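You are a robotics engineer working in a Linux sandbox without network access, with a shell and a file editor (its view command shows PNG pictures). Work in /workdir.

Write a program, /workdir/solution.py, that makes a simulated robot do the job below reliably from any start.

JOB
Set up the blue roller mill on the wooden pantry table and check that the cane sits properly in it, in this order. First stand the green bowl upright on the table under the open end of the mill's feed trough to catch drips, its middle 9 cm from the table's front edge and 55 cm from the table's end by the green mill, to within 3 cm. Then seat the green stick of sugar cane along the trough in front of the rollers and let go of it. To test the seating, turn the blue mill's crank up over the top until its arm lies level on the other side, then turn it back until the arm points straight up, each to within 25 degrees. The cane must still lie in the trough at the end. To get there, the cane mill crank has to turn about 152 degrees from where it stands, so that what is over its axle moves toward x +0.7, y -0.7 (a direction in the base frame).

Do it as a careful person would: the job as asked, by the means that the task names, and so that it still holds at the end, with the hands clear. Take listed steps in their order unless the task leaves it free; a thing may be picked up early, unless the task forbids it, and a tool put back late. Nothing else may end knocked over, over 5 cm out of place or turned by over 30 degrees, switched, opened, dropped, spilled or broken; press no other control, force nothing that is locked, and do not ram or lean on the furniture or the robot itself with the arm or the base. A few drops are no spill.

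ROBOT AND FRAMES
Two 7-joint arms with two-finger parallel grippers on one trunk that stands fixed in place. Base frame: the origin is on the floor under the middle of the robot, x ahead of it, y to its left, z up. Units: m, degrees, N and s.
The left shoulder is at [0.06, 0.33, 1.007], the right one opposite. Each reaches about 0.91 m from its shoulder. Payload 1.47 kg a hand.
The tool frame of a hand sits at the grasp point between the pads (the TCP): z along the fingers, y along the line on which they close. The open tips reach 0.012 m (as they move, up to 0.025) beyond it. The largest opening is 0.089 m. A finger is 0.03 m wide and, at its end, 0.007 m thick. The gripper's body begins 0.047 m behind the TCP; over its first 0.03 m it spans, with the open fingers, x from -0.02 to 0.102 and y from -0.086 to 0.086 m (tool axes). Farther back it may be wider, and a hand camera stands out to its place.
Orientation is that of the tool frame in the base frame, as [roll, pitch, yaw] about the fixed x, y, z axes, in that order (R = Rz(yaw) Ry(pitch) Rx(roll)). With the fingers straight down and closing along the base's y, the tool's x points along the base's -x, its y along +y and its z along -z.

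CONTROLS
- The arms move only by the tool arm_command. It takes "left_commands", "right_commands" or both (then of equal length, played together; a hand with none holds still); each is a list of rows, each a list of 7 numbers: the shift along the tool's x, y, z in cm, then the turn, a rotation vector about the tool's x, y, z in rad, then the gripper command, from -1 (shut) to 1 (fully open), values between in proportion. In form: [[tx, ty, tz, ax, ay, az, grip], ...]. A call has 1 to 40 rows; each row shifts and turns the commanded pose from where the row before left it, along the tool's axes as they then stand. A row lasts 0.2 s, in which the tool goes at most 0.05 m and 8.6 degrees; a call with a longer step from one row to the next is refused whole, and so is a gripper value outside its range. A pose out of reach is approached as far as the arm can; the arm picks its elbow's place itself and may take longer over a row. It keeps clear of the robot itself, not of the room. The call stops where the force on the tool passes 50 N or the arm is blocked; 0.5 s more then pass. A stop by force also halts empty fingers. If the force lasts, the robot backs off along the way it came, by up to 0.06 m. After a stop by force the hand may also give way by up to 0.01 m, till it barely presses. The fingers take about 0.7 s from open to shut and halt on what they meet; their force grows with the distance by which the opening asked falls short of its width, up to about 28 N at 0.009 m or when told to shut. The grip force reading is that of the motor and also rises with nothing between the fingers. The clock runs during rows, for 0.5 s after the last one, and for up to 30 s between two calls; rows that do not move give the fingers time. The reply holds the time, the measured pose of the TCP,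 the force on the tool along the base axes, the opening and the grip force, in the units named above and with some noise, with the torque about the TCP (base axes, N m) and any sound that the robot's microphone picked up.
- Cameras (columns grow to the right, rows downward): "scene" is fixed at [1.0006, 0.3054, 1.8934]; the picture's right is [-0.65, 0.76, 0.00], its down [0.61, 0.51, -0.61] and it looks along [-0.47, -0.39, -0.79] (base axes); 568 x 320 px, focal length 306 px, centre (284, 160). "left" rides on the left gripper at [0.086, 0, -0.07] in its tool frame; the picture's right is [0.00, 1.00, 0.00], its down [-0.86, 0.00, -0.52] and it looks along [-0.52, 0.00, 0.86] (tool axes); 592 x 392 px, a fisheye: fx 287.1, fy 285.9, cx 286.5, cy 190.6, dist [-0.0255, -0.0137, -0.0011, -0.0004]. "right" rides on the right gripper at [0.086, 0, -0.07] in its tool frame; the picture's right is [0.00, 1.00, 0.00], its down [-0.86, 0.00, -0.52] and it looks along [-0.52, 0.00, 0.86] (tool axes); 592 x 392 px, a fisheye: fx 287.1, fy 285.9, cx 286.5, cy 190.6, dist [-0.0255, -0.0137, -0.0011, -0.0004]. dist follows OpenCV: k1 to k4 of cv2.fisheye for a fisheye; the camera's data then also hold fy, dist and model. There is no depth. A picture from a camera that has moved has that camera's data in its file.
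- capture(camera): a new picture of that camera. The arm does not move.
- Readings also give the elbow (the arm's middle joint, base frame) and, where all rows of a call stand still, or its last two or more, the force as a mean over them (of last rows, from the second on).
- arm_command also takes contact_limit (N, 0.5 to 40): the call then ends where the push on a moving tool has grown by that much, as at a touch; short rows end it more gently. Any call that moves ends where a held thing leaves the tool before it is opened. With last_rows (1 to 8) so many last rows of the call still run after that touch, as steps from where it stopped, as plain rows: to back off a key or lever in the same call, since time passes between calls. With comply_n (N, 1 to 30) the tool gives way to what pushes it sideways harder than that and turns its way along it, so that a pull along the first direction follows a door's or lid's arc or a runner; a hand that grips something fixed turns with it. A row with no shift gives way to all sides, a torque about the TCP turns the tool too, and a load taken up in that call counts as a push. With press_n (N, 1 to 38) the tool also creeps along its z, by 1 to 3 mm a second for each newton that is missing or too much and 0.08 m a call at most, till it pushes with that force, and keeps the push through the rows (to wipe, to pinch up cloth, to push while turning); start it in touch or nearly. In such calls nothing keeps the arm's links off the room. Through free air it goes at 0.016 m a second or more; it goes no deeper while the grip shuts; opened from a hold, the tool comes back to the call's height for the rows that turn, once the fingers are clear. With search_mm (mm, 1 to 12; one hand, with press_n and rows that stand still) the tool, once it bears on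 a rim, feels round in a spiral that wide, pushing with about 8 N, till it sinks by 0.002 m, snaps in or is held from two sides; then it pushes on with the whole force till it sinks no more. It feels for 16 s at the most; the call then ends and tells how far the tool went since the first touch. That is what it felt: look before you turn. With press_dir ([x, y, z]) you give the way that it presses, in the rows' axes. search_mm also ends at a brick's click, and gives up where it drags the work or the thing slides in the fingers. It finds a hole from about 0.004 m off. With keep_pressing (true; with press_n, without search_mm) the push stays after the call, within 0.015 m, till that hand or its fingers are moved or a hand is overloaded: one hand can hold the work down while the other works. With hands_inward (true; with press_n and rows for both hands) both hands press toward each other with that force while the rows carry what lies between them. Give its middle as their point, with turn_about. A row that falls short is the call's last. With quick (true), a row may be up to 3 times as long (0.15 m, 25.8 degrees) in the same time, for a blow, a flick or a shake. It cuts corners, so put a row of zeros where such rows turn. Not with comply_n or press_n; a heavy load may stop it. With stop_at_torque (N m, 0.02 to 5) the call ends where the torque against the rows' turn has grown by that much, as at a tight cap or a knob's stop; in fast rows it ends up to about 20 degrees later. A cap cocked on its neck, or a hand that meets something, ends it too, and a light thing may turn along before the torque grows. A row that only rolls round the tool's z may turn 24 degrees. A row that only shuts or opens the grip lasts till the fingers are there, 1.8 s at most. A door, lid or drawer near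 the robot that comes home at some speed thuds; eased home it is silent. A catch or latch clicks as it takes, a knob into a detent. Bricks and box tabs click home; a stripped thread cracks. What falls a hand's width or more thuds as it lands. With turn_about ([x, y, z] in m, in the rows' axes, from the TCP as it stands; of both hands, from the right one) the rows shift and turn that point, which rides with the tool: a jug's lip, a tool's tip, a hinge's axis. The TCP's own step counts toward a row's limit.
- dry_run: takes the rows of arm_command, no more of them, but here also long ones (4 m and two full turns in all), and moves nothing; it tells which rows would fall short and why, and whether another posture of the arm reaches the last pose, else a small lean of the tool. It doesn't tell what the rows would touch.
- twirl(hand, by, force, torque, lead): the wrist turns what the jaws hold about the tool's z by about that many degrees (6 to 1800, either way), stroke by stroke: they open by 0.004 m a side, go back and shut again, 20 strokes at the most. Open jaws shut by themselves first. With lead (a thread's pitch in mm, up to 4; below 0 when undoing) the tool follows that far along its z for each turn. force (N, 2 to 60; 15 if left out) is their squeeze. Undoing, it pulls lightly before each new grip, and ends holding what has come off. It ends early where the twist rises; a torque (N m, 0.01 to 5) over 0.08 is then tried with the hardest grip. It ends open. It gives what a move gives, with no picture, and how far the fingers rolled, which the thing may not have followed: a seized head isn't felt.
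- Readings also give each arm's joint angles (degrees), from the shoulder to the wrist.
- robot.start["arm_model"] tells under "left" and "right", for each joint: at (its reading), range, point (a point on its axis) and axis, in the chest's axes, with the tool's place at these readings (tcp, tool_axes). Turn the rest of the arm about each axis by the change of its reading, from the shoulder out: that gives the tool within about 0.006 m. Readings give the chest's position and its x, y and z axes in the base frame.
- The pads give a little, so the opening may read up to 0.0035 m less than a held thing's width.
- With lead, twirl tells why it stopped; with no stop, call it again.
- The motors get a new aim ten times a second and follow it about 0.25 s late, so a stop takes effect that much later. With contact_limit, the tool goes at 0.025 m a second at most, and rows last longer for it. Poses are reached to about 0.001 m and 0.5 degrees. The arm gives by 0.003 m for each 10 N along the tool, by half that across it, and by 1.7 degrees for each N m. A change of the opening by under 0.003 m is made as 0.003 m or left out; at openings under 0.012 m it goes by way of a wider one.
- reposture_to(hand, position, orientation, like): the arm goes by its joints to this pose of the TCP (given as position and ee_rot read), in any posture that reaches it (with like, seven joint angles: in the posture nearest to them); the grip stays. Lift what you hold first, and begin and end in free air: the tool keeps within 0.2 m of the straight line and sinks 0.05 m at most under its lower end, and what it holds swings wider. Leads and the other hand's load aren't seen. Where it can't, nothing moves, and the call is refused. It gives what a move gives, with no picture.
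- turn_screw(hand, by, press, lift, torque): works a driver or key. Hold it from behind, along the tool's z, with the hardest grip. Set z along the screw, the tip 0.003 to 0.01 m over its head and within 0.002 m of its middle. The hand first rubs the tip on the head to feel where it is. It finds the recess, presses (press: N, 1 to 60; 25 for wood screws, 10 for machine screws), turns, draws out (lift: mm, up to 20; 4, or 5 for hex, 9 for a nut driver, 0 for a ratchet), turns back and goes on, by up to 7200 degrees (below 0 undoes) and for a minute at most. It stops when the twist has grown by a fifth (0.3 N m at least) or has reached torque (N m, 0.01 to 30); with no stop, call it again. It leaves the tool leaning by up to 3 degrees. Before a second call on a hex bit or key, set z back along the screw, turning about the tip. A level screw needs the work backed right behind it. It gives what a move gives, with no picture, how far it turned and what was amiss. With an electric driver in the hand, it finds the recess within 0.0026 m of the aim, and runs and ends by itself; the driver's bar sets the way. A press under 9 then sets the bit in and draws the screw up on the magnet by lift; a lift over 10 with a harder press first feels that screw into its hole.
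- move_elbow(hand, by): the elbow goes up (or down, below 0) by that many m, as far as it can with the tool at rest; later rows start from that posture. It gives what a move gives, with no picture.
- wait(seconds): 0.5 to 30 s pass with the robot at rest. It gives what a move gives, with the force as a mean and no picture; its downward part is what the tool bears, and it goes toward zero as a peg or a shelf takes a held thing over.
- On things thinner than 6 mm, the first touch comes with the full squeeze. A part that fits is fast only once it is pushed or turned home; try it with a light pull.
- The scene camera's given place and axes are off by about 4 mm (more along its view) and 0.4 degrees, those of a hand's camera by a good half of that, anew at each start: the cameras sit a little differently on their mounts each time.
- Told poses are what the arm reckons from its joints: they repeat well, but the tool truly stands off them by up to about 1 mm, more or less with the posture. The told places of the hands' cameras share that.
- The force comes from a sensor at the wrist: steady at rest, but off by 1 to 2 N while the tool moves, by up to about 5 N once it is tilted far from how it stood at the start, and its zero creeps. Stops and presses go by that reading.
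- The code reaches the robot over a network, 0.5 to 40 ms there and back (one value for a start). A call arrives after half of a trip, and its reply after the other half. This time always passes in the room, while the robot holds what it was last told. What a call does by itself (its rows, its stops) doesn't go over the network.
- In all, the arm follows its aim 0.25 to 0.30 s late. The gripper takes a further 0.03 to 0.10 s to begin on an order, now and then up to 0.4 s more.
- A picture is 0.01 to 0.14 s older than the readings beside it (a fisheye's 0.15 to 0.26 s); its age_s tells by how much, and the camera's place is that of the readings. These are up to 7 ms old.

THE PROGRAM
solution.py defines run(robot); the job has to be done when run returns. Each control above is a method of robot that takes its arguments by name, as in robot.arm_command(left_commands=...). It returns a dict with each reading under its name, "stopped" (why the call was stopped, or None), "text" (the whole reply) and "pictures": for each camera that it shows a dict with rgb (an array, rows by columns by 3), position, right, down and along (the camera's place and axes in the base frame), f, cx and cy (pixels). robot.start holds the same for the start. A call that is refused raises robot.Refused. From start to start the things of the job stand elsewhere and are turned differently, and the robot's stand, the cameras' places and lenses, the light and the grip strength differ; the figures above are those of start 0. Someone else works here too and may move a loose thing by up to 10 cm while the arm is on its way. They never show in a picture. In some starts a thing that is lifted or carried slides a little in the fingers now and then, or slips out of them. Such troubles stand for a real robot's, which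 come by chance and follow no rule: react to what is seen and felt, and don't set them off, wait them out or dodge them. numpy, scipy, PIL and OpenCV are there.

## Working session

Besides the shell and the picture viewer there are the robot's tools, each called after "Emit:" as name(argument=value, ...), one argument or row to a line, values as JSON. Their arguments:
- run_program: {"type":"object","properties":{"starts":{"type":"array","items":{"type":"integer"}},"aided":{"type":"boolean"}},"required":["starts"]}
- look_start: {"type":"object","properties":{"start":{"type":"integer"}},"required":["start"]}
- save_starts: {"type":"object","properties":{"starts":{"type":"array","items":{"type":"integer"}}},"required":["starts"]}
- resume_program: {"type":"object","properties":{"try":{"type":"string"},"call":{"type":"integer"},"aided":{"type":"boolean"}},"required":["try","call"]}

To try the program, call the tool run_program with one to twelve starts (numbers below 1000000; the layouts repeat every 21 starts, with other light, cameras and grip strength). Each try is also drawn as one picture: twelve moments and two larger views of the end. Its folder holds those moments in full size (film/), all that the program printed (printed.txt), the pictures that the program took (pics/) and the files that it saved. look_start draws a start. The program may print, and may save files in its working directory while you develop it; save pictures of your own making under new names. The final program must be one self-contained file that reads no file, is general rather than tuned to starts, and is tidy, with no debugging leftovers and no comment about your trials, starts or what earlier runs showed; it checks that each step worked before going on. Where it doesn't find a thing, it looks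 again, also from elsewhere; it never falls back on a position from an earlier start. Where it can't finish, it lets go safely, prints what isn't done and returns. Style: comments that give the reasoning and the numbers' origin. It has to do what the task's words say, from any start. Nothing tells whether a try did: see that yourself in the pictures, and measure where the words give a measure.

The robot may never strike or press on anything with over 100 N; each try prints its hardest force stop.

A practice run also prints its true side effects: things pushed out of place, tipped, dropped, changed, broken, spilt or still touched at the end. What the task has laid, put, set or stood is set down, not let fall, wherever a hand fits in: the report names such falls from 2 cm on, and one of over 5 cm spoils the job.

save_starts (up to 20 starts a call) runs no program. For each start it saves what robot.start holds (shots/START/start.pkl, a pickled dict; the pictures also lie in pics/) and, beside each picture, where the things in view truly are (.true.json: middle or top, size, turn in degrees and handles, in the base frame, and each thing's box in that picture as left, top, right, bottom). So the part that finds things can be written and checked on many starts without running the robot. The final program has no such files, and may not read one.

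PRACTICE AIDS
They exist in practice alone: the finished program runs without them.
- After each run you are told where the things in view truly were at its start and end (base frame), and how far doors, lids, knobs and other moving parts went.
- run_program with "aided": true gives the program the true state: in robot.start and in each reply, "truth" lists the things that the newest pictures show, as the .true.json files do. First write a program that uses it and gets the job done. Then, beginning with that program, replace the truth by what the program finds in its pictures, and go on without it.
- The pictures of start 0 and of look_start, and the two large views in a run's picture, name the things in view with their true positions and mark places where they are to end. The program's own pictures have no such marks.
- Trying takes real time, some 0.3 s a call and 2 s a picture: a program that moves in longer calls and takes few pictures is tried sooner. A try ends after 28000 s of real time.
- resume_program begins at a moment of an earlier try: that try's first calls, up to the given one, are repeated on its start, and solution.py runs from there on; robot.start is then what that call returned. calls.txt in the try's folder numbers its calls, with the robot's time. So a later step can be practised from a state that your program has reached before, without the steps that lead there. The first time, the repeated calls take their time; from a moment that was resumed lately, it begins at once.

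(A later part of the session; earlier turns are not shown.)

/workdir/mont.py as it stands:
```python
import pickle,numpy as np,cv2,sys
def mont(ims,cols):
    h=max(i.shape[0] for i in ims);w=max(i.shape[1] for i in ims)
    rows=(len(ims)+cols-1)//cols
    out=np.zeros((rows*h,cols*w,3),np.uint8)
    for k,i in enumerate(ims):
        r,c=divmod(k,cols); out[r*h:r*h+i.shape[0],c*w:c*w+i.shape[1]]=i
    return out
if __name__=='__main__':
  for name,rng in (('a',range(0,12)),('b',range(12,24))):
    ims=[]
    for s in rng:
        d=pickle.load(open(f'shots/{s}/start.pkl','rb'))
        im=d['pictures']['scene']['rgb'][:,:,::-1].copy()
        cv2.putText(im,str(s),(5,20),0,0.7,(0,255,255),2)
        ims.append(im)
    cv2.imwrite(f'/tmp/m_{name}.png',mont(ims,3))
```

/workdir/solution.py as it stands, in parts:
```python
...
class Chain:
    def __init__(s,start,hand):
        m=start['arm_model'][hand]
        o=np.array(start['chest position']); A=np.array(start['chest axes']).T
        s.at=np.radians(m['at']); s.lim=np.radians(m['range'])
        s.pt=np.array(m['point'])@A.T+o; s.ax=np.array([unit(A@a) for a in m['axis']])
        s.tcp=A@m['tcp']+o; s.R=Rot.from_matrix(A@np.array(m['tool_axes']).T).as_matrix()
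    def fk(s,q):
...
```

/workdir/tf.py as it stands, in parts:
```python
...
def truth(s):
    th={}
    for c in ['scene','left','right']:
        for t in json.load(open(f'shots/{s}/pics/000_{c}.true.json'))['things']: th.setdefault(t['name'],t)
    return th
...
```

View /tmp/z.png

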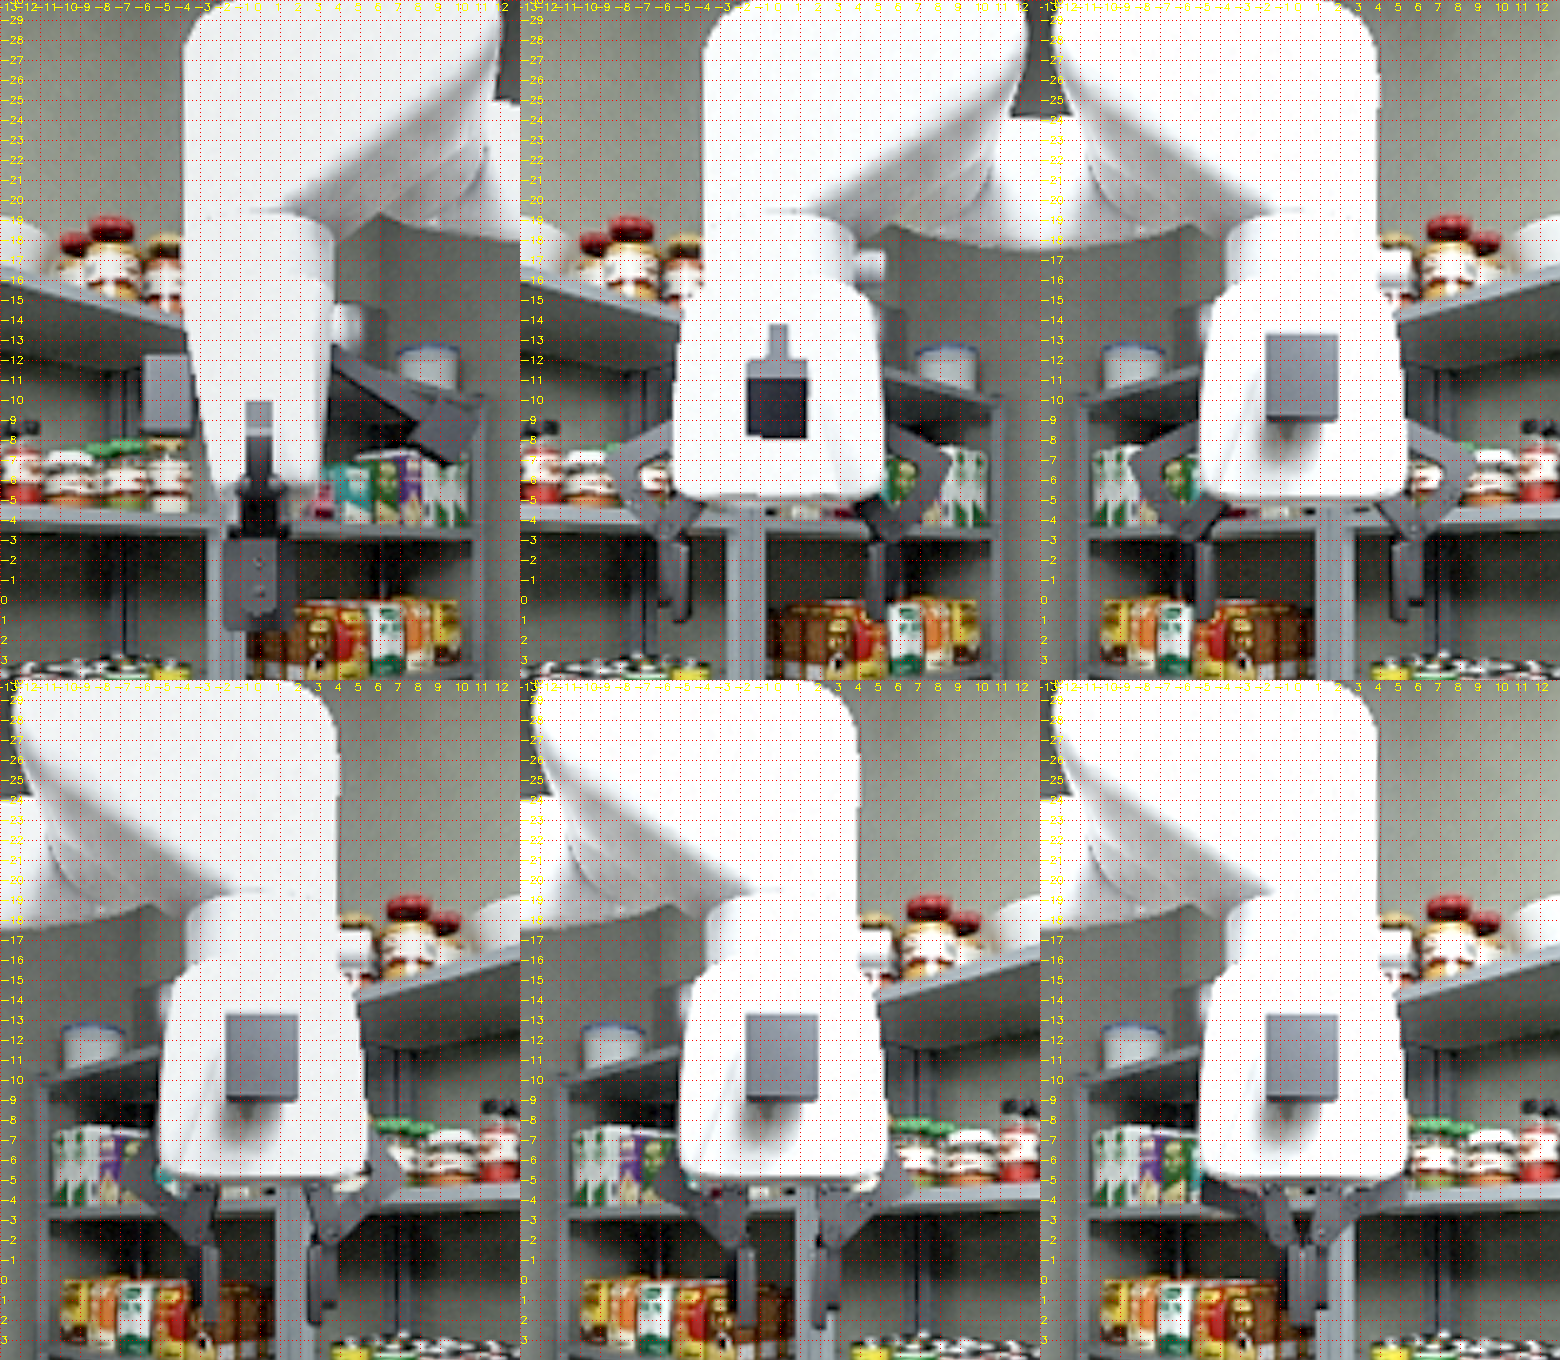

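```bash
cd /workdir; cat > dev/p1_motion.py <<'E'
import itertools

import cv2
import numpy as np
from scipy.optimize import least_squares
from scipy.spatial.transform import Rotation

UP = np.array([0.0, 0.0, 1.0])
TABLE_Z = 0.84
TROUGH_Z = 1.027
WALL_Z = 1.044
AXLE = np.array([0.125, 0.0, 1.074])
CRANK_RADIUS = 0.15
BOWL_RADIUS, BOWL_HEIGHT = 0.065, 0.056
CANE_RADIUS, CANE_LENGTH = 0.013, 0.16
FULL_OPENING = 0.089

MILL_BOXES = [
    ((0.08, 0.055, TABLE_Z), (0.17, 0.073, 1.120)),
    ((0.08, -0.073, TABLE_Z), (0.17, -0.055, 1.120)),
    ((0.08, -0.055, 0.96), (0.17, 0.055, 1.124)),
]
TROUGH_BOX = ((-0.085, -0.026, 1.024), (0.085, 0.026, WALL_Z))
TABLE_BOX = ((-0.195, -1.11, 0.0), (0.365, 0.55, TABLE_Z))
ROOM_BOXES = [
    ((0.365, -2.0, 0.0), (1.0, 2.0, 3.0)),
    ((-0.45, 0.55, 0.0), (0.365, 1.3, 0.92)),
    ((0.03, 0.33, TABLE_Z), (0.31, 0.52, 1.32)),
    ((0.18, 0.235, 0.92), (0.22, 0.34, 1.09)),
    ((0.04, -0.43, TABLE_Z), (0.28, -0.33, 0.93)),
    ((0.21, -0.40, TABLE_Z), (0.31, -0.36, 1.21)),
    ((0.12, -1.2, 1.25), (0.365, -0.45, 1.8)),
    ((-0.18, -0.34, TABLE_Z), (-0.01, -0.17, 0.885)),
    ((-0.14, 0.41, TABLE_Z), (0.0, 0.52, 0.915)),
]


def unit(v):
    v = np.asarray(v, float)
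    return v / np.linalg.norm(v, axis=-1, keepdims=True)


def turn(vector):
    return Rotation.from_rotvec(vector).as_matrix()


def heading(angle):
    return np.array([np.cos(angle), np.sin(angle), 0.0])


def tool_axes(z, x):
    z = unit(z)
    x = unit(x - (x @ z) * z)
    return np.column_stack([x, np.cross(z, x), z])


def between(a, b, count):
    (p0, r0), (p1, r1) = a, b
    spin = Rotation.from_matrix(r1 @ r0.T).as_rotvec()
    shares = np.arange(1, count + 1) / count
    return [(p0 + s * (p1 - p0), r @ r0) for s, r in zip(shares, turn(shares[:, None] * spin))]


def shifted(pose, by):
    return pose[0] + by, pose[1]


def backed(pose, by):
    return pose[0] - by * pose[1][:, 2], pose[1]


class Mill:
    def __init__(self, x, y, yaw, z=0.0):
        self.values = np.array([x, y, yaw, z], float)
        self.origin = np.array([x, y, z], float)
        self.axes = turn(yaw * UP)
        self.inward, self.along = self.axes[:, 0], self.axes[:, 1]

    def base(self, points):
        return np.asarray(points, float) @ self.axes.T + self.origin

    def local(self, points):
        return (np.asarray(points, float) - self.origin) @ self.axes


def crank_point(angle, y, radius=CRANK_RADIUS):
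    return AXLE + [radius * np.sin(angle), y, radius * np.cos(angle)]


class Arm:
    def __init__(self, start, hand):
        model = start["arm_model"][hand]
        origin, axes = np.array(start["chest position"]), np.array(start["chest axes"]).T
        self.hand = hand
        self.home = np.radians(model["at"])
        self.low, self.high = np.radians(model["range"]).T
        self.points = np.array(model["point"]) @ axes.T + origin
        self.axes = unit(np.array(model["axis"]) @ axes.T)
        self.tcp = axes @ model["tcp"] + origin
        self.tool = Rotation.from_matrix(axes @ np.array(model["tool_axes"]).T).as_matrix()

    def forward(self, q):
        count = len(q)
        spin, shift = np.tile(np.eye(3), (count, 1, 1)), np.zeros((count, 3))
        points, axes = np.empty((count, 7, 3)), np.empty((count, 7, 3))
        for j in range(7):
            points[:, j], axes[:, j] = spin @ self.points[j] + shift, spin @ self.axes[j]
            spin = spin @ turn((q[:, j:j + 1] - self.home[j]) * self.axes[j])
            shift = points[:, j] - spin @ self.points[j]
        return spin @ self.tcp + shift, spin @ self.tool, points, axes

    def solve(self, position, axes, q, steps):
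        lever = 0.25
        for step in range(steps + 1):
            p, r, points, joint_axes = self.forward(q)
            spin = Rotation.from_matrix(axes @ r.transpose(0, 2, 1)).as_rotvec()
            error = np.hstack([position - p, lever * spin])
            if step == steps:
                return q, np.linalg.norm(error, axis=1) < 0.001
            jac = np.concatenate([np.cross(joint_axes, p[:, None] - points), lever * joint_axes], 2)
            change = (jac @ np.linalg.solve(jac.transpose(0, 2, 1) @ jac + 1e-4 * np.eye(6), error[..., None]))[..., 0]
            change /= np.maximum(1, np.abs(change).max(1, keepdims=True) / 0.4)
            q = np.clip(q + change, self.low + 0.08, self.high - 0.08)

    def balls(self, q, opening):
        p, r, points, axes = self.forward(q)
        y = opening / 2
        hand = [(x, s * (y + 0.005), z, 0.009) for s in (-1, 1) for x, z in ((-0.008, 0.015), (0.008, 0.015))]
        hand += [(0, s * (y + 0.008), -0.012, 0.018) for s in (-1, 1)]
        hand += [(0, s * (y + 0.024), -0.055, 0.022) for s in (-1, 1)]
        hand += [(0, s * 0.024, -0.072, 0.036) for s in (-1, 1)] + [(0, s * 0.015, -0.125, 0.042) for s in (-1, 1)]
        hand += [(-0.04, 0, -0.1, 0.028), (0.09, 0, -0.085, 0.027), (0.055, 0, -0.11, 0.02)]
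        hand += [(0, 0, z, 0.048) for z in (-0.175, -0.22, -0.265)]
        hand = np.array(hand)
        shoulder, upper, elbow, wrist = (points[:, j] for j in (1, 2, 3, 5))
        forearm = axes[:, 4] * np.sign(np.sum(axes[:, 4] * (wrist - elbow), 1, keepdims=True))
        links = [(wrist, 0.06), (wrist + 0.06 * axes[:, 5], 0.055), (wrist + 0.04 * axes[:, 5] - 0.08 * forearm, 0.06)]
        links += [(wrist - t * forearm, 0.06) for t in (0.07, 0.14, 0.21)]
        links += [((wrist - 0.21 * forearm + elbow) / 2 - 0.05 * axes[:, 3], 0.07), (elbow, 0.07), (elbow - 0.07 * axes[:, 3], 0.065)]
        links += [(shoulder + t * (upper - shoulder), 0.07) for t in (0.55, 0.8)]
        centres = np.concatenate([p[:, None] + hand[:, :3] @ r.transpose(0, 2, 1), np.stack([c for c, _ in links], 1)], 1)
        return centres, np.r_[hand[:, 3], [radius for _, radius in links]]


FINGER_BALLS = 6
HAND_BALLS = 18


class Space:
    """What one arm has to keep clear of."""

    def __init__(self, mill, arm, balls):
        self.mill, self.arm = mill, arm
        self.boxes = np.array(MILL_BOXES + ROOM_BOXES + [TROUGH_BOX, TABLE_BOX])
        self.centres = np.concatenate([np.reshape(c, (-1, 3)) for c, _ in balls])
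        self.radii = np.concatenate([np.broadcast_to(r, np.reshape(c, (-1, 3)).shape[:1]) for c, r in balls])

    def gaps(self, points, radii, supports=True):
        boxes = self.boxes if supports else self.boxes[:-2]
        local = self.mill.local(points)[..., None, :]
        outside = np.maximum(boxes[:, 0] - local, local - boxes[:, 1])
        to_boxes = np.linalg.norm(np.maximum(outside, 0), axis=-1) + np.minimum(outside.max(-1), 0)
        to_balls = np.linalg.norm(points[..., None, :] - self.centres, axis=-1) - self.radii
        return np.minimum(to_boxes.min(-1), to_balls.min(-1)) - radii

    def clearance(self, q, opening, working=False):
        centres, radii = self.arm.balls(q, opening)
        n = FINGER_BALLS
        fingers = self.gaps(centres[:, :n], radii[:n], supports=not working).min(1)
        rest = self.gaps(centres[:, n:], radii[n:]).min(1)
        # own trunk: the hand against the column under the shoulder
        foot = centres[:, :HAND_BALLS] - self.arm.points[0]
        foot[..., 2] = np.maximum(foot[..., 2] - 0.05, 0)
        own = (np.linalg.norm(foot, axis=-1) - 0.11 - radii[:HAND_BALLS]).min(1)
        return np.minimum(np.minimum(fingers + (0.01 if working else 0), rest), own)

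    def postures(self, poses, now, tries):
        rng = np.random.default_rng(0)
        spread = rng.normal(size=(len(poses), tries, 7)) * [0.6, 0.3, 0.6, 0.3, 0.9, 0.4, 0]
        seeds = self.arm.home * [0, 0, 0, 0, 0, 0, 0] + [0, 0.2, 0, 1.5, 0, 1.2, 0] + spread
        position = np.array([p for p, _ in poses]); axes = np.array([r for _, r in poses])
        reach = position - self.arm.points[0]
        sign = self.arm.axes[0, 2]
        seeds[..., 0] += sign * np.arctan2(reach[:, 1], reach[:, 0])[:, None] - 0.8 * spread[..., 2] - 0.7 * spread[..., 0]
        seeds[..., 6] = np.linspace(-2.6, 2.6, tries)
        seeds[:, 0] = now
        index = np.repeat(np.arange(len(poses)), tries)
        q, ok = self.arm.solve(position[index], axes[index], seeds.reshape(-1, 7), 25)
        return index[ok], q[ok]

    def choose(self, paths, penalties, now, opening, tries=10, fixed=False):
        """Best of equally long paths."""
        if fixed:
            index, q = np.arange(len(paths)), np.tile(now, (len(paths), 1))
        else:
            index, q = self.postures([path[0] for path in paths], now, tries)
        position = np.array([[p for p, _ in path] for path in paths])
        axes = np.array([[r for _, r in path] for path in paths])
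        track = np.empty((len(q), 0, 7))
        gap = np.full(len(q), np.inf)
        for k in range(position.shape[1]):
            if not len(q):
                return None
            after, ok = self.arm.solve(position[index, k], axes[index, k], q, 4)
            gap = np.minimum(gap, self.clearance(after, opening, working=True))
            ok &= (gap > 0.0) & (np.abs(after - q).max(1) < 0.7)
            index, q, gap = index[ok], after[ok], gap[ok]
            track = np.concatenate([track[ok], q[:, None]], 1)
        if not len(q):
            return None
        margin = np.minimum(track - self.arm.low, self.arm.high - track).min((1, 2))
        stretch = track[:, :, 3].max(1)
        cost = (np.asarray(penalties)[index]
                + 100 * np.maximum(0.03 - gap, 0) + 1000 * np.maximum(0.01 - gap, 0) * 0.3
                + 4 * np.maximum(0.35 - margin, 0)
                + 3 * np.maximum(stretch - 2.3, 0)
                + 0.15 * np.abs(np.diff(track, axis=1)).sum((1, 2)) / 2
                + 0.08 * np.abs(track[:, 0] - now) @ [1, 1, 1, 1, 1, 1, 0.5]
                + 0.3 * np.abs(track[:, :, 2]).max(1))
        best = np.argmin(cost)
        return dict(index=index[best], track=track[best], cost=cost[best], gap=gap[best])

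    def route(self, start, goal, opening):
        """Postures to pass between two postures."""
        shares = np.linspace(0, 1, 25)[:, None]
        ends = self.clearance(np.array([start, goal]), opening)
        def free(a, b, gap_a, gap_b):
            q = a + shares * (b - a)
            p = self.arm.forward(q)[0]
            line = p[0] + shares * (p[-1] - p[0])
            if np.linalg.norm(p - line, axis=1).max() > 0.15 or p[:, 2].min() < min(p[0, 2], p[-1, 2]) - 0.035:
                return False
            s = shares[:, 0]
            need = np.minimum(0.04, np.minimum(gap_a - 0.004 + 0.1 * s, gap_b - 0.004 + 0.1 * (1 - s)))
            return bool(np.all(self.clearance(q, opening) >= need))
        if free(start, goal, *ends):
            return [goal]
        rng = np.random.default_rng(0)
        vias = start + rng.uniform(0, 1, (1500, 1)) * (goal - start) + rng.normal(size=(1500, 7)) * rng.uniform(0.05, 0.6, (1500, 1))
        vias = np.clip(vias, self.arm.low + 0.2, self.arm.high - 0.2)
        vias = vias[self.clearance(vias, opening) > 0.05]
        vias = vias[np.argsort(np.linalg.norm(vias - start, axis=1) + np.linalg.norm(vias - goal, axis=1))][:400]
        out, back = [], []
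        for via in vias:
            a, b = free(start, via, ends[0], 1), free(via, goal, 1, ends[1])
            if a and b:
                return [via, goal]
            if a: out.append(via)
            if b: back.append(via)
        for a, b in itertools.product(out[:15], back[:15]):
            if free(a, b, 1, 1):
                return [a, b, goal]
        return None
E
cat > dev/ex3.py <<'E'
import pickle,time
np.set_printoptions(precision=3,suppress=True,linewidth=200)
def lean(a,t): return a*np.sin(t)-UP*np.cos(t)
def bowl_grip(c,az,tilt,side):
    a=heading(az);z=lean(a,tilt)
    return c+BOWL_HEIGHT*UP-(BOWL_RADIUS-0.002)*a-0.005*z, tool_axes(z,side*np.cross(UP,a))
def cane_grip(c,d,tilt,back):
    z=lean(d,tilt)
    tip=c-back*d+UP*(-0.0095+0.015*np.sin(tilt))
    return tip-0.024*z,tool_axes(z,d)
class J:
    def __init__(s,robot):
        s.robot=robot;s.last=robot.start;s.arms={h:Arm(robot.start,h) for h in('left','right')};s.log=[];s.th={}
        s.opening={'left':.089,'right':.089}
        s.note(robot.start)
        t=s.th['cane mill trough'];s.mill=Mill(*t['top'][:2],np.radians(t['yaw']))
    def note(s,r):
        for t in r['truth']:
            if t['name']=='bowl' and t['size'][0]<.12: continue
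            s.th[t['name']]=t
    def look(s,h,tag):
        for c in ('scene',h):
            r=s.robot.capture(camera=c);s.note(r);s.log.append(dict(tag=tag,cam=c,pic=r['pictures'][c],truth=r['truth'],last={k:v for k,v in s.last.items() if k not in('pictures','arm_model')}))
        b,c=s.th['bowl'],s.th['piece of sugar cane']
        print(' look',tag,'t',s.last['clock'],'bowl',s.mill.local(b['centre']),b['tilt'],'cane',s.mill.local(c['centre']),c['yaw'],c['foot_top_z'],'crank',s.th['cane mill crank']['now'])
    def q(s,h): return np.radians(s.last[h+'_joint angles'])
    def pose(s,h): return np.array(s.last[h+'_position']),Rotation.from_euler('xyz',s.last[h+'_ee_rot'],degrees=True).as_matrix()
    def bowl(s): return np.r_[s.th['bowl']['centre'][:2],TABLE_Z]
    def cane(s):
        t=s.th['piece of sugar cane'];return np.array(t['centre']),heading(np.radians(t['yaw']))
    def space(s,h,skip=()):
        o='left' if h=='right' else 'right'
        c,r=s.arms[o].balls(s.q(o)[None],.089)
        balls=[(c,r+.02),([[-.03,0,z] for z in np.arange(.75,1.8,.07)],.06)]
        a=np.radians(s.th['cane mill crank']['now']-180)
        if 'crank' not in skip: balls+=[(s.mill.base([crank_point(a,y) for y in np.linspace(-.095,-.165,5)]),.014),(s.mill.base([crank_point(a,-.09,r) for r in np.linspace(0,.14,8)]),.012)]
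        if 'cane' not in skip:
            c,d=s.cane();balls+=[(c+np.linspace(-.07,.07,8)[:,None]*d,.015)]
        if 'bowl' not in skip: balls+=[([s.bowl()+.04*UP+.048*heading(a) for a in np.arange(12)*np.pi/6],.022)]
        return Space(s.mill,s.arms[h],balls)
    def travel(s,h,q):
        rt=s.space(h).route(s.q(h),q,s.opening[h])
        print(' route',None if rt is None else len(rt))
        for v in rt:
            p,r,_,_=s.arms[h].forward(v[None])
            s.last=s.robot.reposture_to(hand=h,position=p[0].tolist(),orientation=Rotation.from_matrix(r[0]).as_euler('xyz',degrees=True).tolist(),like=np.degrees(v).tolist())
            print('  rep',np.degrees(v).round(0),np.degrees(s.q(h)-v).round(0),s.last['stopped'])
    def move(s,h,poses,opening=None,step=.025,**kw):
        if opening is not None: s.opening[h]=opening
        g=2*s.opening[h]/FULL_OPENING-1
        at=s.pose(h);rows=[];q=s.q(h)[None]
        for tgt in poses:
            n=int(max(1,np.ceil(np.linalg.norm(tgt[0]-at[0])/step),np.ceil(Rotation.from_matrix(at[1].T@tgt[1]).magnitude()/np.radians(6))))
            for nx in between(at,tgt,n):
                rows.append([*map(float,100*at[1].T@(nx[0]-at[0])),*map(float,Rotation.from_matrix(at[1].T@nx[1]).as_rotvec()),g]);at=nx
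                q,ok=s.arms[h].solve(at[0][None],at[1][None],q,3)
        for k in range(0,len(rows),40):
            s.last=s.robot.arm_command(**{h+'_commands':rows[k:k+40]},**kw)
        print('  mv',len(rows),'q',np.degrees(s.q(h)).round(0),'dq',np.degrees(s.q(h)-q[0]).round(0),'err',1000*s.mill.axes.T@(s.pose(h)[0]-at[0]),'F',s.mill.axes.T@s.last[h+'_wrist_force'],'w',s.last[h+'_gripper_width'],s.last['stopped'])
        extra=[l for l in s.last['text'].split('\n') if not l.startswith(('left','right','chest','clock'))]
        if extra: print('   text:',extra)
    def grip(s,h,w):
        s.opening[h]=w;g=2*w/FULL_OPENING-1
        s.last=s.robot.arm_command(**{h+'_commands':[[0,0,0,0,0,0,g]]*3})
        print('  grip',w,s.last[h+'_gripper_width'],s.last[h+'_finger_force'],'F',s.mill.axes.T@s.last[h+'_wrist_force'],s.last[h+'_moment'])
    def plan(s,cands,opening,skip):
        best=None;t0=time.time()
        for h in s.arms:
            sel=[c for c in cands if max(np.linalg.norm(p-s.arms[h].points[0]) for p,_ in c['path'])<.92]
            if not sel: continue
            r=s.space(h,skip).choose([c['path'] for c in sel],[c['pen'] for c in sel],s.q(h),opening)
            if r:
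                r.update(sel[r['index']],hand=h);print(' plan',h,r['info'],'cost %.2f gap %.3f'%(r['cost'],r['gap']),'q4max',np.degrees(r['track'][:,3].max()).round(),round(time.time()-t0,1))
                if best is None or r['cost']<best['cost']: best=r
        return best
    def plan_bowl(s):
        m=s.mill;c=s.bowl();goal=m.base([-.105,0,TABLE_Z]);cands=[]
        for az,tilt,side,az2 in itertools.product(range(-30,121,15),(22,32,42,52),(1,-1),(0,25,50)):
            a1,a2=m.values[2]+np.radians([az,az2])
            g=bowl_grip(c,a1,np.radians(tilt),side);p=bowl_grip(goal,a2,np.radians(22),side)
            up=shifted(g,.035*UP);over=shifted(p,.035*UP)
            path=[backed(g,.09)]+between(backed(g,.09),g,2)+[up]+between(up,over,6)+[p,backed(p,.08)]
            cands.append(dict(path=path,pen=(tilt-22)*.06,info=(az,tilt,side,az2),az=a1,tilt=np.radians(tilt),side=side,put=p))
        return s.plan(cands,.04,('bowl',))
    def do_bowl(s):
        for k in range(4):
            pl=s.plan_bowl();h=pl['hand'];c=s.bowl()
            s.grip(h,.04);s.travel(h,pl['track'][0]);s.look(h,'bowl_pre')
            if np.linalg.norm(c-s.bowl())>.01: print('MOVED');continue
            g=bowl_grip(s.bowl(),pl['az'],pl['tilt'],pl['side'])
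            s.move(h,[backed(g,.04)]);s.look(h,'bowl_near')
            if np.linalg.norm(c-s.bowl())>.01: print('MOVED');s.move(h,[backed(g,.09)]);continue
            break
        s.move(h,[g],contact_limit=5);s.grip(h,0);s.look(h,'bowl_held')
        s.move(h,[shifted(g,.035*UP)],step=.012);s.look(h,'bowl_up')
        s.move(h,[shifted(pl['put'],.035*UP)],step=.015);s.look(h,'bowl_over')
        s.move(h,[shifted(pl['put'],-.006*UP)],step=.004,contact_limit=3);s.look(h,'bowl_down')
        s.grip(h,.03);s.move(h,[backed(s.pose(h),.09)]);s.look(h,'bowl_left')
        if h=='left': s.travel(h,s.arms[h].home)
    def plan_cane(s):
        m=s.mill;c,d=s.cane();cands=[]
        for sg,tilt,back in itertools.product((1,-1),(22,30,38,46),(.03,.045)):
            g=cane_grip(c,sg*d,np.radians(tilt),back);p=cane_grip(m.base([.01,0,TROUGH_Z+CANE_RADIUS]),m.inward,np.radians(tilt),back)
            up=shifted(g,.22*UP);over=shifted(p,.035*UP-.03*m.inward)
            path=[backed(g,.09)]+between(backed(g,.09),g,2)+between(g,up,4)+between(up,over,8)+[p,backed(p,.08)]
            cands.append(dict(path=path,pen=(tilt-22)*.03+back*10,info=(sg,tilt,back),sg=sg,tilt=np.radians(tilt),back=back,put=p))
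        return s.plan(cands,.05,('cane',))
    def do_cane(s):
        m=s.mill
        for k in range(4):
            pl=s.plan_cane();h=pl['hand'];c,d=s.cane()
            s.grip(h,.055);s.travel(h,pl['track'][0]);s.look(h,'cane_pre')
            if np.linalg.norm(c-s.cane()[0])>.01: print('MOVED');continue
            g=cane_grip(c,pl['sg']*d,pl['tilt'],pl['back'])
            s.move(h,[backed(g,.04)]);s.look(h,'cane_near')
            if np.linalg.norm(c-s.cane()[0])>.01: print('MOVED');s.move(h,[backed(g,.09)]);continue
            break
        s.move(h,[g],contact_limit=5);s.grip(h,0);s.look(h,'cane_held')
        s.move(h,[shifted(g,.04*UP)],step=.012);s.look(h,'cane_up')
        p=pl['put']
        s.move(h,[shifted(g,.22*UP),shifted(p,.035*UP-.03*m.inward)],step=.02);s.look(h,'cane_over')
        s.move(h,[shifted(p,.018*UP)],step=.01);s.look(h,'cane_hover')
        s.move(h,[shifted(p,-.004*UP)],step=.003,contact_limit=3);s.look(h,'cane_down')
        s.grip(h,.031);s.look(h,'cane_free');s.move(h,[shifted(s.pose(h),.025*UP)],step=.008);s.move(h,[backed(s.pose(h),.06)]);s.look(h,'cane_left')
    def crank_pose(s,a,tilt):
        m=s.mill;z=lean(m.inward,tilt)
        return m.base(crank_point(a,-.14))-.003*z,tool_axes(z,-m.along)
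    def do_crank(s):
        a0=np.radians(s.th['cane mill crank']['now']-180);cands=[]
        for t0,t1 in itertools.product((-30,-15,0,15,30),(20,30,40,50)):
            f=lambda a,t0=t0,t1=t1:s.crank_pose(a,np.radians(t0+(t1-t0)*(a-a0)/(np.pi/2-a0)))
            path=[backed(f(a0),.08)]+[f(a) for a in np.r_[np.linspace(a0,np.pi/2,11),np.linspace(np.pi/2,0,7)[1:]]]+[backed(f(0),.04),backed(f(0),.07)]
            cands.append(dict(path=path,pen=-(t1-t0)*.01,info=(t0,t1),f=f))
        pl=s.plan(cands,.04,('crank',));h=pl['hand'];f=pl['f']
        s.grip(h,.055);s.travel(h,pl['track'][0]);s.look(h,'crank_pre')
        s.move(h,[f(a0)],contact_limit=5);s.grip(h,0);s.look(h,'crank_held')
        A=np.r_[np.linspace(a0,np.pi/2,6),np.linspace(np.pi/2,0,4)[1:]]
        for a,b in zip(A,A[1:]):
            s.move(h,[f(x) for x in np.linspace(a,b,7)[1:]]);s.look(h,'crank_%d'%(np.degrees(b)+180))
        s.grip(h,.05);s.move(h,[backed(s.pose(h),.07)]);s.look(h,'crank_left')
def run(robot):
    j=J(robot)
    try: j.do_bowl();j.do_cane();j.do_crank()
    finally: pickle.dump(j.log,open('log.pkl','wb'))
E
cat dev/p1_motion.py dev/ex3.py > solution.py
cat > /tmp/t.py <<'E'
import sys,pickle,json;sys.path.insert(0,'/workdir')
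import solution as S,tf
for s in map(int,sys.argv[1:]):
    st=pickle.load(open(f'/workdir/shots/{s}/start.pkl','rb'));st['truth']=list(tf.truth(s).values())
    class R: start=st
    j=S.J(R);print('start',s)
    j.plan_bowl();j.th['bowl']['centre']=j.mill.base([-.105,0,.868]);j.plan_cane()
E
time python3 /tmp/t.py 0 7 13 14 19 20
```

```text
start 0
 plan left (-15, 22, -1, 0) cost 1.20 gap 0.026 q4max 104.0 2.6
 plan right (15, 22, 1, 0) cost 1.40 gap 0.022 q4max 105.0 4.1
 plan right (-1, 22, 0.045) cost 1.70 gap 0.032 q4max 80.0 0.2
start 7
 plan left (-15, 32, 1, 0) cost 2.15 gap 0.023 q4max 92.0 1.6
 plan right (-15, 22, 1, 0) cost 1.73 gap 0.020 q4max 114.0 3.3
 plan right (-1, 22, 0.03) cost 1.40 gap 0.036 q4max 84.0 0.2
start 13
 plan left (0, 42, 1, 0) cost 2.31 gap 0.028 q4max 87.0 1.1
 plan right (0, 22, 1, 0) cost 1.91 gap 0.024 q4max 144.0 3.3
 plan right (-1, 22, 0.03) cost 1.21 gap 0.036 q4max 119.0 0.2
start 14
 plan right (-15, 22, 1, 0) cost 4.42 gap 0.016 q4max 165.0 2.2
 plan right (1, 22, 0.03) cost 1.99 gap 0.036 q4max 134.0 0.2
start 19
 plan left (-15, 22, 1, 0) cost 2.08 gap 0.017 q4max 104.0 1.5
 plan right (-15, 22, 1, 0) cost 2.22 gap 0.017 q4max 138.0 3.4
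 plan right (-1, 22, 0.03) cost 1.23 gap 0.036 q4max 115.0 0.2
start 20
 plan left (15, 42, 1, 0) cost 2.36 gap 0.028 q4max 104.0 0.8
 plan right (30, 42, 1, 0) cost 2.63 gap 0.026 q4max 106.0 1.4
 plan right (-1, 22, 0.045) cost 1.70 gap 0.032 q4max 80.0 0.2
real	0m21.369s
user	0m19.768s
sys	0m1.484s
```

```bash
cd /workdir; python3 - <<'E'
s=open('dev/p1_motion.py').read()
s=s.replace("stretch = track[:, :, 3].max(1)","bend = track[:, :, 3]").replace("+ 3 * np.maximum(stretch - 2.3, 0)","+ 3 * np.maximum(0.8 - bend.min(1), 0) + 2 * np.maximum(bend.max(1) - 2.6, 0)")
open('dev/p1_motion.py','w').write(s)
s=open('dev/ex3.py').read()
s=s.replace("'q4max',np.degrees(r['track'][:,3].max()).round()","'q4',np.degrees([r['track'][:,3].min(),r['track'][:,3].max()]).round()")
open('dev/ex3.py','w').write(s)
E
cat dev/p1_motion.py dev/ex3.py > solution.py
```

```text
(no output)
```

Emit:
run_program(
  starts=[0],
  aided=true,
)

```text
start 0: the program ran to its end; ended at 84 s after 92 calls; force stops 0; side effects: none; picture: runs/005_start0/film.png
truly, at the start (base frame, m): bowl middle [0.78, -0.084, 0.868], turned 138.0 degrees; pantry table top [0.556, -0.457, 0.84], turned -45.0 degrees; piece of sugar cane middle [0.752, 0.054, 0.853], turned -135.0 degrees; cane mill trough top [0.694, -0.198, 1.027], turned -45.0 degrees; cane mill crank middle [0.627, -0.299, 1.128], turned to 118.0 degrees (shut 0.0, open 360.0)
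truly, at the end (base frame, m): bowl middle [0.62, -0.122, 0.868], turned 140.0 degrees; pantry table top [0.556, -0.457, 0.84], turned -45.0 degrees; piece of sugar cane middle [0.701, -0.205, 1.04], turned 135.0 degrees; cane mill trough top [0.694, -0.198, 1.027], turned -45.0 degrees; cane mill crank middle [0.701, -0.372, 1.188], turned to 181.2 degrees (shut 0.0, open 360.0); upper cane roller middle [0.782, -0.287, 1.074], turned to -181.2 degrees (shut 0.0, open 360.0); lower cane roller middle [0.782, -0.287, 1.006], turned to 181.2 degrees (shut 0.0, open 360.0); nut cracker lever middle [0.614, -0.656, 1.083], turned to -100.0 degrees (shut -100.0, open 0.0); bar glass middle [0.782, -0.287, 0.887], turned -45.0 degrees
truly, parts that move: cane mill crank turns from 0 (shut) to 360 (open) degrees: 118 at the start, 117.7 to 266.7 on the way, 181.2 at the end; lower cane roller turns from 0 (shut) to 360 (open) degrees: 118 at the start, 117.7 to 266.7 on the way, 181.2 at the end; upper cane roller turns from 0 (shut) to 360 (open) degrees: -118 at the start, -266.7 to -117.7 on the way, -181.2 at the end; corn mill crank turns from 0 (shut) to 360 (open) degrees: 0 at the start, 0 to 0 on the way, 0 at the end; nut cracker lever turns from -100 (shut) to 0 (open) degrees: -100 at the start, -100 to -100 on the way, -100 at the end
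49 None
  grip 0 0.0217 28.4 F [-1.131 -1.414  0.2  ] [-0.1, 0.14, 0.0]
 look crank_held t 66.3 bowl [-0.106  0.001  0.868] 0 cane [0.01 0.   1.04] 135.0 [1.024, 1.055] crank 117.7
  mv 6 q [ 16.   4.  -7.  82. -25.  76. 147.] dq [-0.  0.  0. -1.  1.  1. -1.] err [-0.76   0.346 -0.103] F [-2.546 -2.546 -1.   ] w 0.0217 None
 look crank_148 t 68.0 bowl [-0.106  0.001  0.868] 0 cane [0.01 0.   1.04] 135.0 [1.024, 1.055] crank 148.2
  mv 6 q [ 12.  15. -10.  67. -23.  75. 139.] dq [-0. -0.  0.  0. -0. -0.  0.] err [-0.044  0.488  0.846] F [-2.333  0.354 -1.   ] w 0.0217 None
 look crank_178 t 69.8 bowl [-0.106  0.001  0.868] 0 cane [0.01 0.   1.04] 135.0 [1.024, 1.055] crank 179.0
  mv 6 q [  6.  26. -11.  56. -19.  72. 133.] dq [ 0. -0. -0.  0.  0. -0.  0.] err [-1.113  0.559  0.135] F [-3.748  0.919 -1.5  ] w 0.0217 None
 look crank_209 t 71.6 bowl [-0.106  0.001  0.868] 0 cane [0.01 0.   1.04] 135.0 [1.024, 1.055] crank 208.6
  mv 6 q [  2.  33. -12.  56. -18.  63. 132.] dq [ 0.  0. -0. -1.  0.  1. -1.] err [-0.234  0.417  0.931] F [-4.879  1.626 -0.7  ] w 0.0217 None
 look crank_239 t 73.3 bowl [-0.106  0.001  0.868] 0 cane [0.01 0.   1.04] 135.0 [1.024, 1.055] crank 238.6
  mv 6 q [  2.  33. -14.  68. -21.  48. 138.] dq [ 0.  1. -0. -1.  0. -0. -0.] err [4.326 0.205 3.002] F [4.808 5.515 1.5  ] w 0.0213 None
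 look crank_270 t 75.1 bowl [-0.106  0.001  0.868] 0 cane [0.01 0.   1.04] 135.0 [1.024, 1.055] crank 266.7
  mv 6 q [  3.  31. -13.  59. -19.  60. 134.] dq [ 1. -1. -1.  2. -1. -2.  1.] err [ 0.796 -0.007 -0.463] F [4.879 6.152 2.   ] w 0.0217 None
 look crank_240 t 77.0 bowl [-0.106  0.001  0.868] 0 cane [0.01 0.   1.04] 135.0 [1.024, 1.055] crank 239.5
  mv 6 q [  6.  26. -13.  56. -18.  71. 133.] dq [ 0. -0. -0.  0.  0. -0. -0.] err [-0.032 -0.078  1.671] F [4.243 5.233 3.7  ] w 0.0217 None
 look crank_210 t 78.8 bowl [-0.106  0.001  0.868] 0 cane [0.01 0.   1.04] 135.0 [1.024, 1.055] crank 210.9
  mv 6 q [ 13.  16. -12.  65. -22.  76. 138.] dq [-0.  0. -0. -1.  0.  1. -0.] err [ 0.495 -0.644  3.515] F [1.131 1.838 5.3  ] w 0.0217 None
 look crank_180 t 80.5 bowl [-0.106  0.001  0.868] 0 cane [0.01 0.   1.04] 135.0 [1.024, 1.055] crank 181.1
  grip 0.05 0.05 0.1 F [0.071 0.071 0.   ] [-0.01, 0.0, 0.0]
  mv 3 q [ 15.  18. -11.  52. -21.  88. 137.] dq [-0. -0.  0.  1.  1.  0.  0.] err [-1.404  0.599 -4.701] F [0.141 0.    0.3  ] w 0.05 None
 look crank_left t 83.8 bowl [-0.106  0.001  0.868] 0 cane [0.01 0.   1.04] 135.0 [1.024, 1.055] crank 181.2
```

```bash
cd /workdir; cat runs/005_start0/printed.txt | cut -c1-230
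```

```text
 plan left (0, 22, 1, 0) cost 1.32 gap 0.025 q4 [ 56. 104.] 2.6
 plan right (15, 22, 1, 0) cost 1.40 gap 0.022 q4 [ 62. 105.] 4.4
  grip 0.04 0.0399 0.0 F [-0.071 -0.071 -0.1  ] [-0.01, -0.01, 0.0]
 route 1
  rep [21. 40.  8. 66.  2. 54. 70.] [ 1. -0. -2. -0.  2.  0. -1.] None
 look bowl_pre t 11.2 bowl [-0.02   0.141  0.868] 0 cane [-0.137  0.219  0.853] -135.0 [0.837, 0.868] crank 118.0
  mv 3 q [23. 45.  6. 63.  4. 50. 69.] dq [-0. -0. -0.  0.  0. -0. -0.] err [-0.399  0.636 -0.223] F [-0.283  0.141 -0.2  ] w 0.0399 None
 look bowl_near t 12.5 bowl [-0.02   0.141  0.868] 0 cane [-0.137  0.219  0.853] -135.0 [0.837, 0.868] crank 118.0
  mv 2 q [24. 51.  5. 60.  4. 49. 70.] dq [ 0. -0. -0.  0. -0. -0.  0.] err [-0.252 -0.212 -0.236] F [-0.354  0.071  0.2  ] w 0.0399 None
  grip 0 0.0066 27.7 F [ 0.141 -0.566  1.2  ] [-0.05, -0.08, -0.06]
 look bowl_held t 16.2 bowl [-0.021  0.144  0.869] 2 cane [-0.137  0.219  0.853] -135.0 [0.837, 0.868] crank 118.0
  mv 3 q [24. 50.  5. 55.  3. 54. 71.] dq [ 0.  0. -0. -0. -0.  0.  0.] err [-0.393  0.354 -0.336] F [ 0.141  0.566 -1.8  ] w 0.0066 None
 look bowl_up t 17.4 bowl [-0.022  0.145  0.903] 2 cane [-0.137  0.219  0.853] -135.0 [0.837, 0.868] crank 118.0
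  mv 12 q [ 31.  23.   7. 100.   1.  35.  82.] dq [-2. -0.  2.  0. -1. -0.  0.] err [-0.54   0.849 -0.036] F [-0.354  0.354 -1.9  ] w 0.0066 None
 look bowl_over t 20.3 bowl [-0.107  0.004  0.904] 3 cane [-0.137  0.219  0.853] -135.0 [0.837, 0.868] crank 118.0
  mv 11 q [ 32.  26.   7. 102.  -0.  30.  82.] dq [-0. -1.  0. -0.  0.  1. -0.] err [-0.469 -0.354  6.164] F [-0.071  0.071 -1.3  ] w 0.0066 stopped in row 11 (left hand): the force on the tool changed by as much as was asked; the
   text: ["stopped in row 11 (left hand): the force on the tool changed by as much as was asked; the commanded pose now lies on the row's line, as far along as the tool got"]
 look bowl_down t 23.3 bowl [-0.107  0.002  0.869] 2 cane [-0.137  0.219  0.853] -135.0 [0.837, 0.868] crank 118.0
  grip 0.03 0.0297 0.1 F [-0.424  0.141  0.   ] [-0.05, -0.02, -0.01]
  mv 4 q [ 30.  14.   8. 105.   2.  40.  81.] dq [ 0. -0. -0.  0.  0. -0. -0.] err [ 0.131 -0.472 -0.188] F [-0.495  0.354  0.   ] w 0.0297 None
 look bowl_left t 26.0 bowl [-0.106  0.001  0.868] 0 cane [-0.137  0.219  0.853] -135.0 [0.837, 0.868] crank 118.0
 route 1
  rep [  57.  -39.  -27.   99.  -19.  115. -153.] [-1. -0.  0.  0.  0. -0. -0.] None
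 plan right (-1, 22, 0.045) cost 2.53 gap 0.032 q4 [30. 80.] 0.2
  grip 0.055 0.0549 0.1 F [ 0.071 -0.212  0.2  ] [0.04, -0.01, 0.0]
 route 1
  rep [ 40.  35. -20.  80.  25.  49. -33.] [-1. -0.  1.  0. -1. -0.  0.] None
 look cane_pre t 35.8 bowl [-0.106  0.001  0.868] 0 cane [-0.137  0.219  0.853] -135.0 [0.837, 0.868] crank 118.0
  mv 3 q [ 38.  41. -17.  77.  26.  44. -34.] dq [-0. -0.  1.  0. -0. -0. -0.] err [ 0.354 -0.11   0.441] F [-0.071  0.212  0.5  ] w 0.0549 None
 look cane_near t 37.0 bowl [-0.106  0.001  0.868] 0 cane [-0.137  0.219  0.853] -135.0 [0.837, 0.868] crank 118.0
  mv 2 q [ 37.  46. -15.  73.  26.  43. -33.] dq [-0.  0.  0. -0. -0.  0.  1.] err [-1.131 -0.174 -1.072] F [-0.141 -0.141  0.1  ] w 0.0549 None
  grip 0 0.0255 27.8 F [-0.283  0.424 -0.2  ] [-0.04, -0.01, 0.0]
 look cane_held t 40.7 bowl [-0.106  0.001  0.868] 0 cane [-0.138  0.22   0.853] -135.0 [0.838, 0.868] crank 118.0
  mv 4 q [ 37.  44. -16.  71.  24.  47. -32.] dq [-0.  0.  0. -0. -0.  0.  0.] err [ 0.707 -0.174  0.728] F [-0.212 -0.071 -0.8  ] w 0.0255 None
 look cane_up t 42.0 bowl [-0.106  0.001  0.868] 0 cane [-0.136  0.22   0.895] -135.0 [0.879, 0.91] crank 118.0
  mv 25 q [ 58.  25. -46.  76.  -2.  75.  62.] dq [-1. -1.  2.  1. -1. -1.  0.] err [-0.397  0.141  0.028] F [ 0.    -0.141 -0.7  ] w 0.0255 None
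 look cane_over t 47.6 bowl [-0.106  0.001  0.868] 0 cane [-0.02   0.     1.076] 135.0 [1.06, 1.092] crank 118.0
  mv 4 q [ 54.  28. -45.  75.   0.  73.  60.] dq [-0. -0.  0.  0. -0. -0.  0.] err [ 0.221 -0.636 -0.272] F [-0.071 -0.212 -0.6  ] w 0.0255 None
 look cane_hover t 49.0 bowl [-0.106  0.001  0.868] 0 cane [ 0.011 -0.001  1.058] 135.0 [1.043, 1.074] crank 118.0
  mv 8 q [ 55.  28. -45.  78.   0.  70.  60.] dq [-0.  0.  0. -1. -0.  1. -0.] err [0.291 0.141 5.428] F [-0.212 -0.212  0.3  ] w 0.0255 stopped in row 8 (right hand): the force on the tool changed by as much as was asked; the com
   text: ["stopped in row 8 (right hand): the force on the tool changed by as much as was asked; the commanded pose now lies on the row's line, as far along as the tool got"]
 look cane_down t 51.3 bowl [-0.106  0.001  0.868] 0 cane [0.011 0.001 1.042] 135.0 [1.027, 1.058] crank 118.0
  grip 0.031 0.0308 0.1 F [-0.354 -0.071  0.   ] [-0.02, -0.04, 0.01]
 look cane_free t 52.6 bowl [-0.106  0.001  0.868] 0 cane [0.01 0.   1.04] 135.0 [1.024, 1.055] crank 118.0
  mv 4 q [ 54.  28. -45.  73.   0.  74.  59.] dq [-0. -0.  0. -0. -0.  0.  0.] err [-0.495  0.495  0.6  ] F [-0.283 -0.     0.3  ] w 0.0308 None
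  mv 3 q [ 53.  28. -44.  63.   0.  84.  60.] dq [ 0. -0.  0.  1. -1. -0.  0.] err [-0.646 -0.288 -0.931] F [ 0.141 -0.141 -0.3  ] w 0.0308 None
 look cane_left t 55.1 bowl [-0.106  0.001  0.868] 0 cane [0.01 0.   1.04] 135.0 [1.024, 1.055] crank 118.0
 plan right (30, 40) cost 0.85 gap 0.030 q4 [54. 99.] 0.3
  grip 0.055 0.0549 0.0 F [-0.071 -0.071  0.2  ] [0.0, 0.0, 0.01]
 route 2
  rep [ 38.  10. -17.  73. -16.  81. 106.] [-1.  0.  1. -0.  0.  0. -0.] None
  rep [ 21.  -4.  -1.  88. -27.  83. 155.] [ 1. -0. -1.  0. -0. -0.  0.] None
 look crank_pre t 61.0 bowl [-0.106  0.001  0.868] 0 cane [0.01 0.   1.04] 135.0 [1.024, 1.055] crank 118.0
  mv 4 q [ 19.  -3.  -5.  99. -28.  70. 156.] dq [-0. -0.  0.  0.  0. -0. -0.] err [ 0.103 -0.502 -0.319] F [ 0.    -0.283  0.1  ] w 0.0549 None
  grip 0 0.0217 28.4 F [-1.131 -1.414  0.2  ] [-0.1, 0.14, 0.0]
 look crank_held t 66.3 bowl [-0.106  0.001  0.868] 0 cane [0.01 0.   1.04] 135.0 [1.024, 1.055] crank 117.7
  mv 6 q [ 16.   4.  -7.  82. -25.  76. 147.] dq [-0.  0.  0. -1.  1.  1. -1.] err [-0.76   0.346 -0.103] F [-2.546 -2.546 -1.   ] w 0.0217 None
 look crank_148 t 68.0 bowl [-0.106  0.001  0.868] 0 cane [0.01 0.   1.04] 135.0 [1.024, 1.055] crank 148.2
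  mv 6 q [ 12.  15. -10.  67. -23.  75. 139.] dq [-0. -0.  0.  0. -0. -0.  0.] err [-0.044  0.488  0.846] F [-2.333  0.354 -1.   ] w 0.0217 None
 look crank_178 t 69.8 bowl [-0.106  0.001  0.868] 0 cane [0.01 0.   1.04] 135.0 [1.024, 1.055] crank 179.0
  mv 6 q [  6.  26. -11.  56. -19.  72. 133.] dq [ 0. -0. -0.  0.  0. -0.  0.] err [-1.113  0.559  0.135] F [-3.748  0.919 -1.5  ] w 0.0217 None
 look crank_209 t 71.6 bowl [-0.106  0.001  0.868] 0 cane [0.01 0.   1.04] 135.0 [1.024, 1.055] crank 208.6
  mv 6 q [  2.  33. -12.  56. -18.  63. 132.] dq [ 0.  0. -0. -1.  0.  1. -1.] err [-0.234  0.417  0.931] F [-4.879  1.626 -0.7  ] w 0.0217 None
 look crank_239 t 73.3 bowl [-0.106  0.001  0.868] 0 cane [0.01 0.   1.04] 135.0 [1.024, 1.055] crank 238.6
  mv 6 q [  2.  33. -14.  68. -21.  48. 138.] dq [ 0.  1. -0. -1.  0. -0. -0.] err [4.326 0.205 3.002] F [4.808 5.515 1.5  ] w 0.0213 None
 look crank_270 t 75.1 bowl [-0.106  0.001  0.868] 0 cane [0.01 0.   1.04] 135.0 [1.024, 1.055] crank 266.7
  mv 6 q [  3.  31. -13.  59. -19.  60. 134.] dq [ 1. -1. -1.  2. -1. -2.  1.] err [ 0.796 -0.007 -0.463] F [4.879 6.152 2.   ] w 0.0217 None
 look crank_240 t 77.0 bowl [-0.106  0.001  0.868] 0 cane [0.01 0.   1.04] 135.0 [1.024, 1.055] crank 239.5
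  mv 6 q [  6.  26. -13.  56. -18.  71. 133.] dq [ 0. -0. -0.  0.  0. -0. -0.] err [-0.032 -0.078  1.671] F [4.243 5.233 3.7  ] w 0.0217 None
 look crank_210 t 78.8 bowl [-0.106  0.001  0.868] 0 cane [0.01 0.   1.04] 135.0 [1.024, 1.055] crank 210.9
  mv 6 q [ 13.  16. -12.  65. -22.  76. 138.] dq [-0.  0. -0. -1.  0.  1. -0.] err [ 0.495 -0.644  3.515] F [1.131 1.838 5.3  ] w 0.0217 None
 look crank_180 t 80.5 bowl [-0.106  0.001  0.868] 0 cane [0.01 0.   1.04] 135.0 [1.024, 1.055] crank 181.1
  grip 0.05 0.05 0.1 F [0.071 0.071 0.   ] [-0.01, 0.0, 0.0]
  mv 3 q [ 15.  18. -11.  52. -21.  88. 137.] dq [-0. -0.  0.  1.  1.  0.  0.] err [-1.404  0.599 -4.701] F [0.141 0.    0.3  ] w 0.05 None
 look crank_left t 83.8 bowl [-0.106  0.001  0.868] 0 cane [0.01 0.   1.04] 135.0 [1.024, 1.055] crank 181.2
```

```bash
cd /workdir; cat > dev/views.py <<'E'
import pickle,cv2,sys,numpy as np
sys.path.insert(0,'/workdir')
from mont import mont
L=pickle.load(open(f'/workdir/runs/{sys.argv[1]}/log.pkl','rb'))
cams=sys.argv[2].split(',');tags=sys.argv[3].split(',') if len(sys.argv)>3 else None
ims=[]
for e in L:
    if (e['cam'] in cams or ('hand' in cams and e['cam']!='scene')) and (tags is None or any(e['tag'].startswith(t) for t in tags)):
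        im=e['pic']['rgb'][:,:,::-1].copy();cv2.putText(im,e['tag'],(5,25),0,.8,(0,255,255),2);ims.append(cv2.resize(im,None,fx=.7,fy=.7,interpolation=cv2.INTER_AREA))
cv2.imwrite('/tmp/z.png',mont(ims,4))
E
python3 dev/views.py 005_start0 hand bowl_pre,bowl_near,bowl_up,bowl_over,bowl_left,cane_pre,cane_near,cane_up,cane_over,cane_hover,cane_left,crank_pre,crank_held,crank_270,crank_180,crank_left
```

```text
(no output)
```

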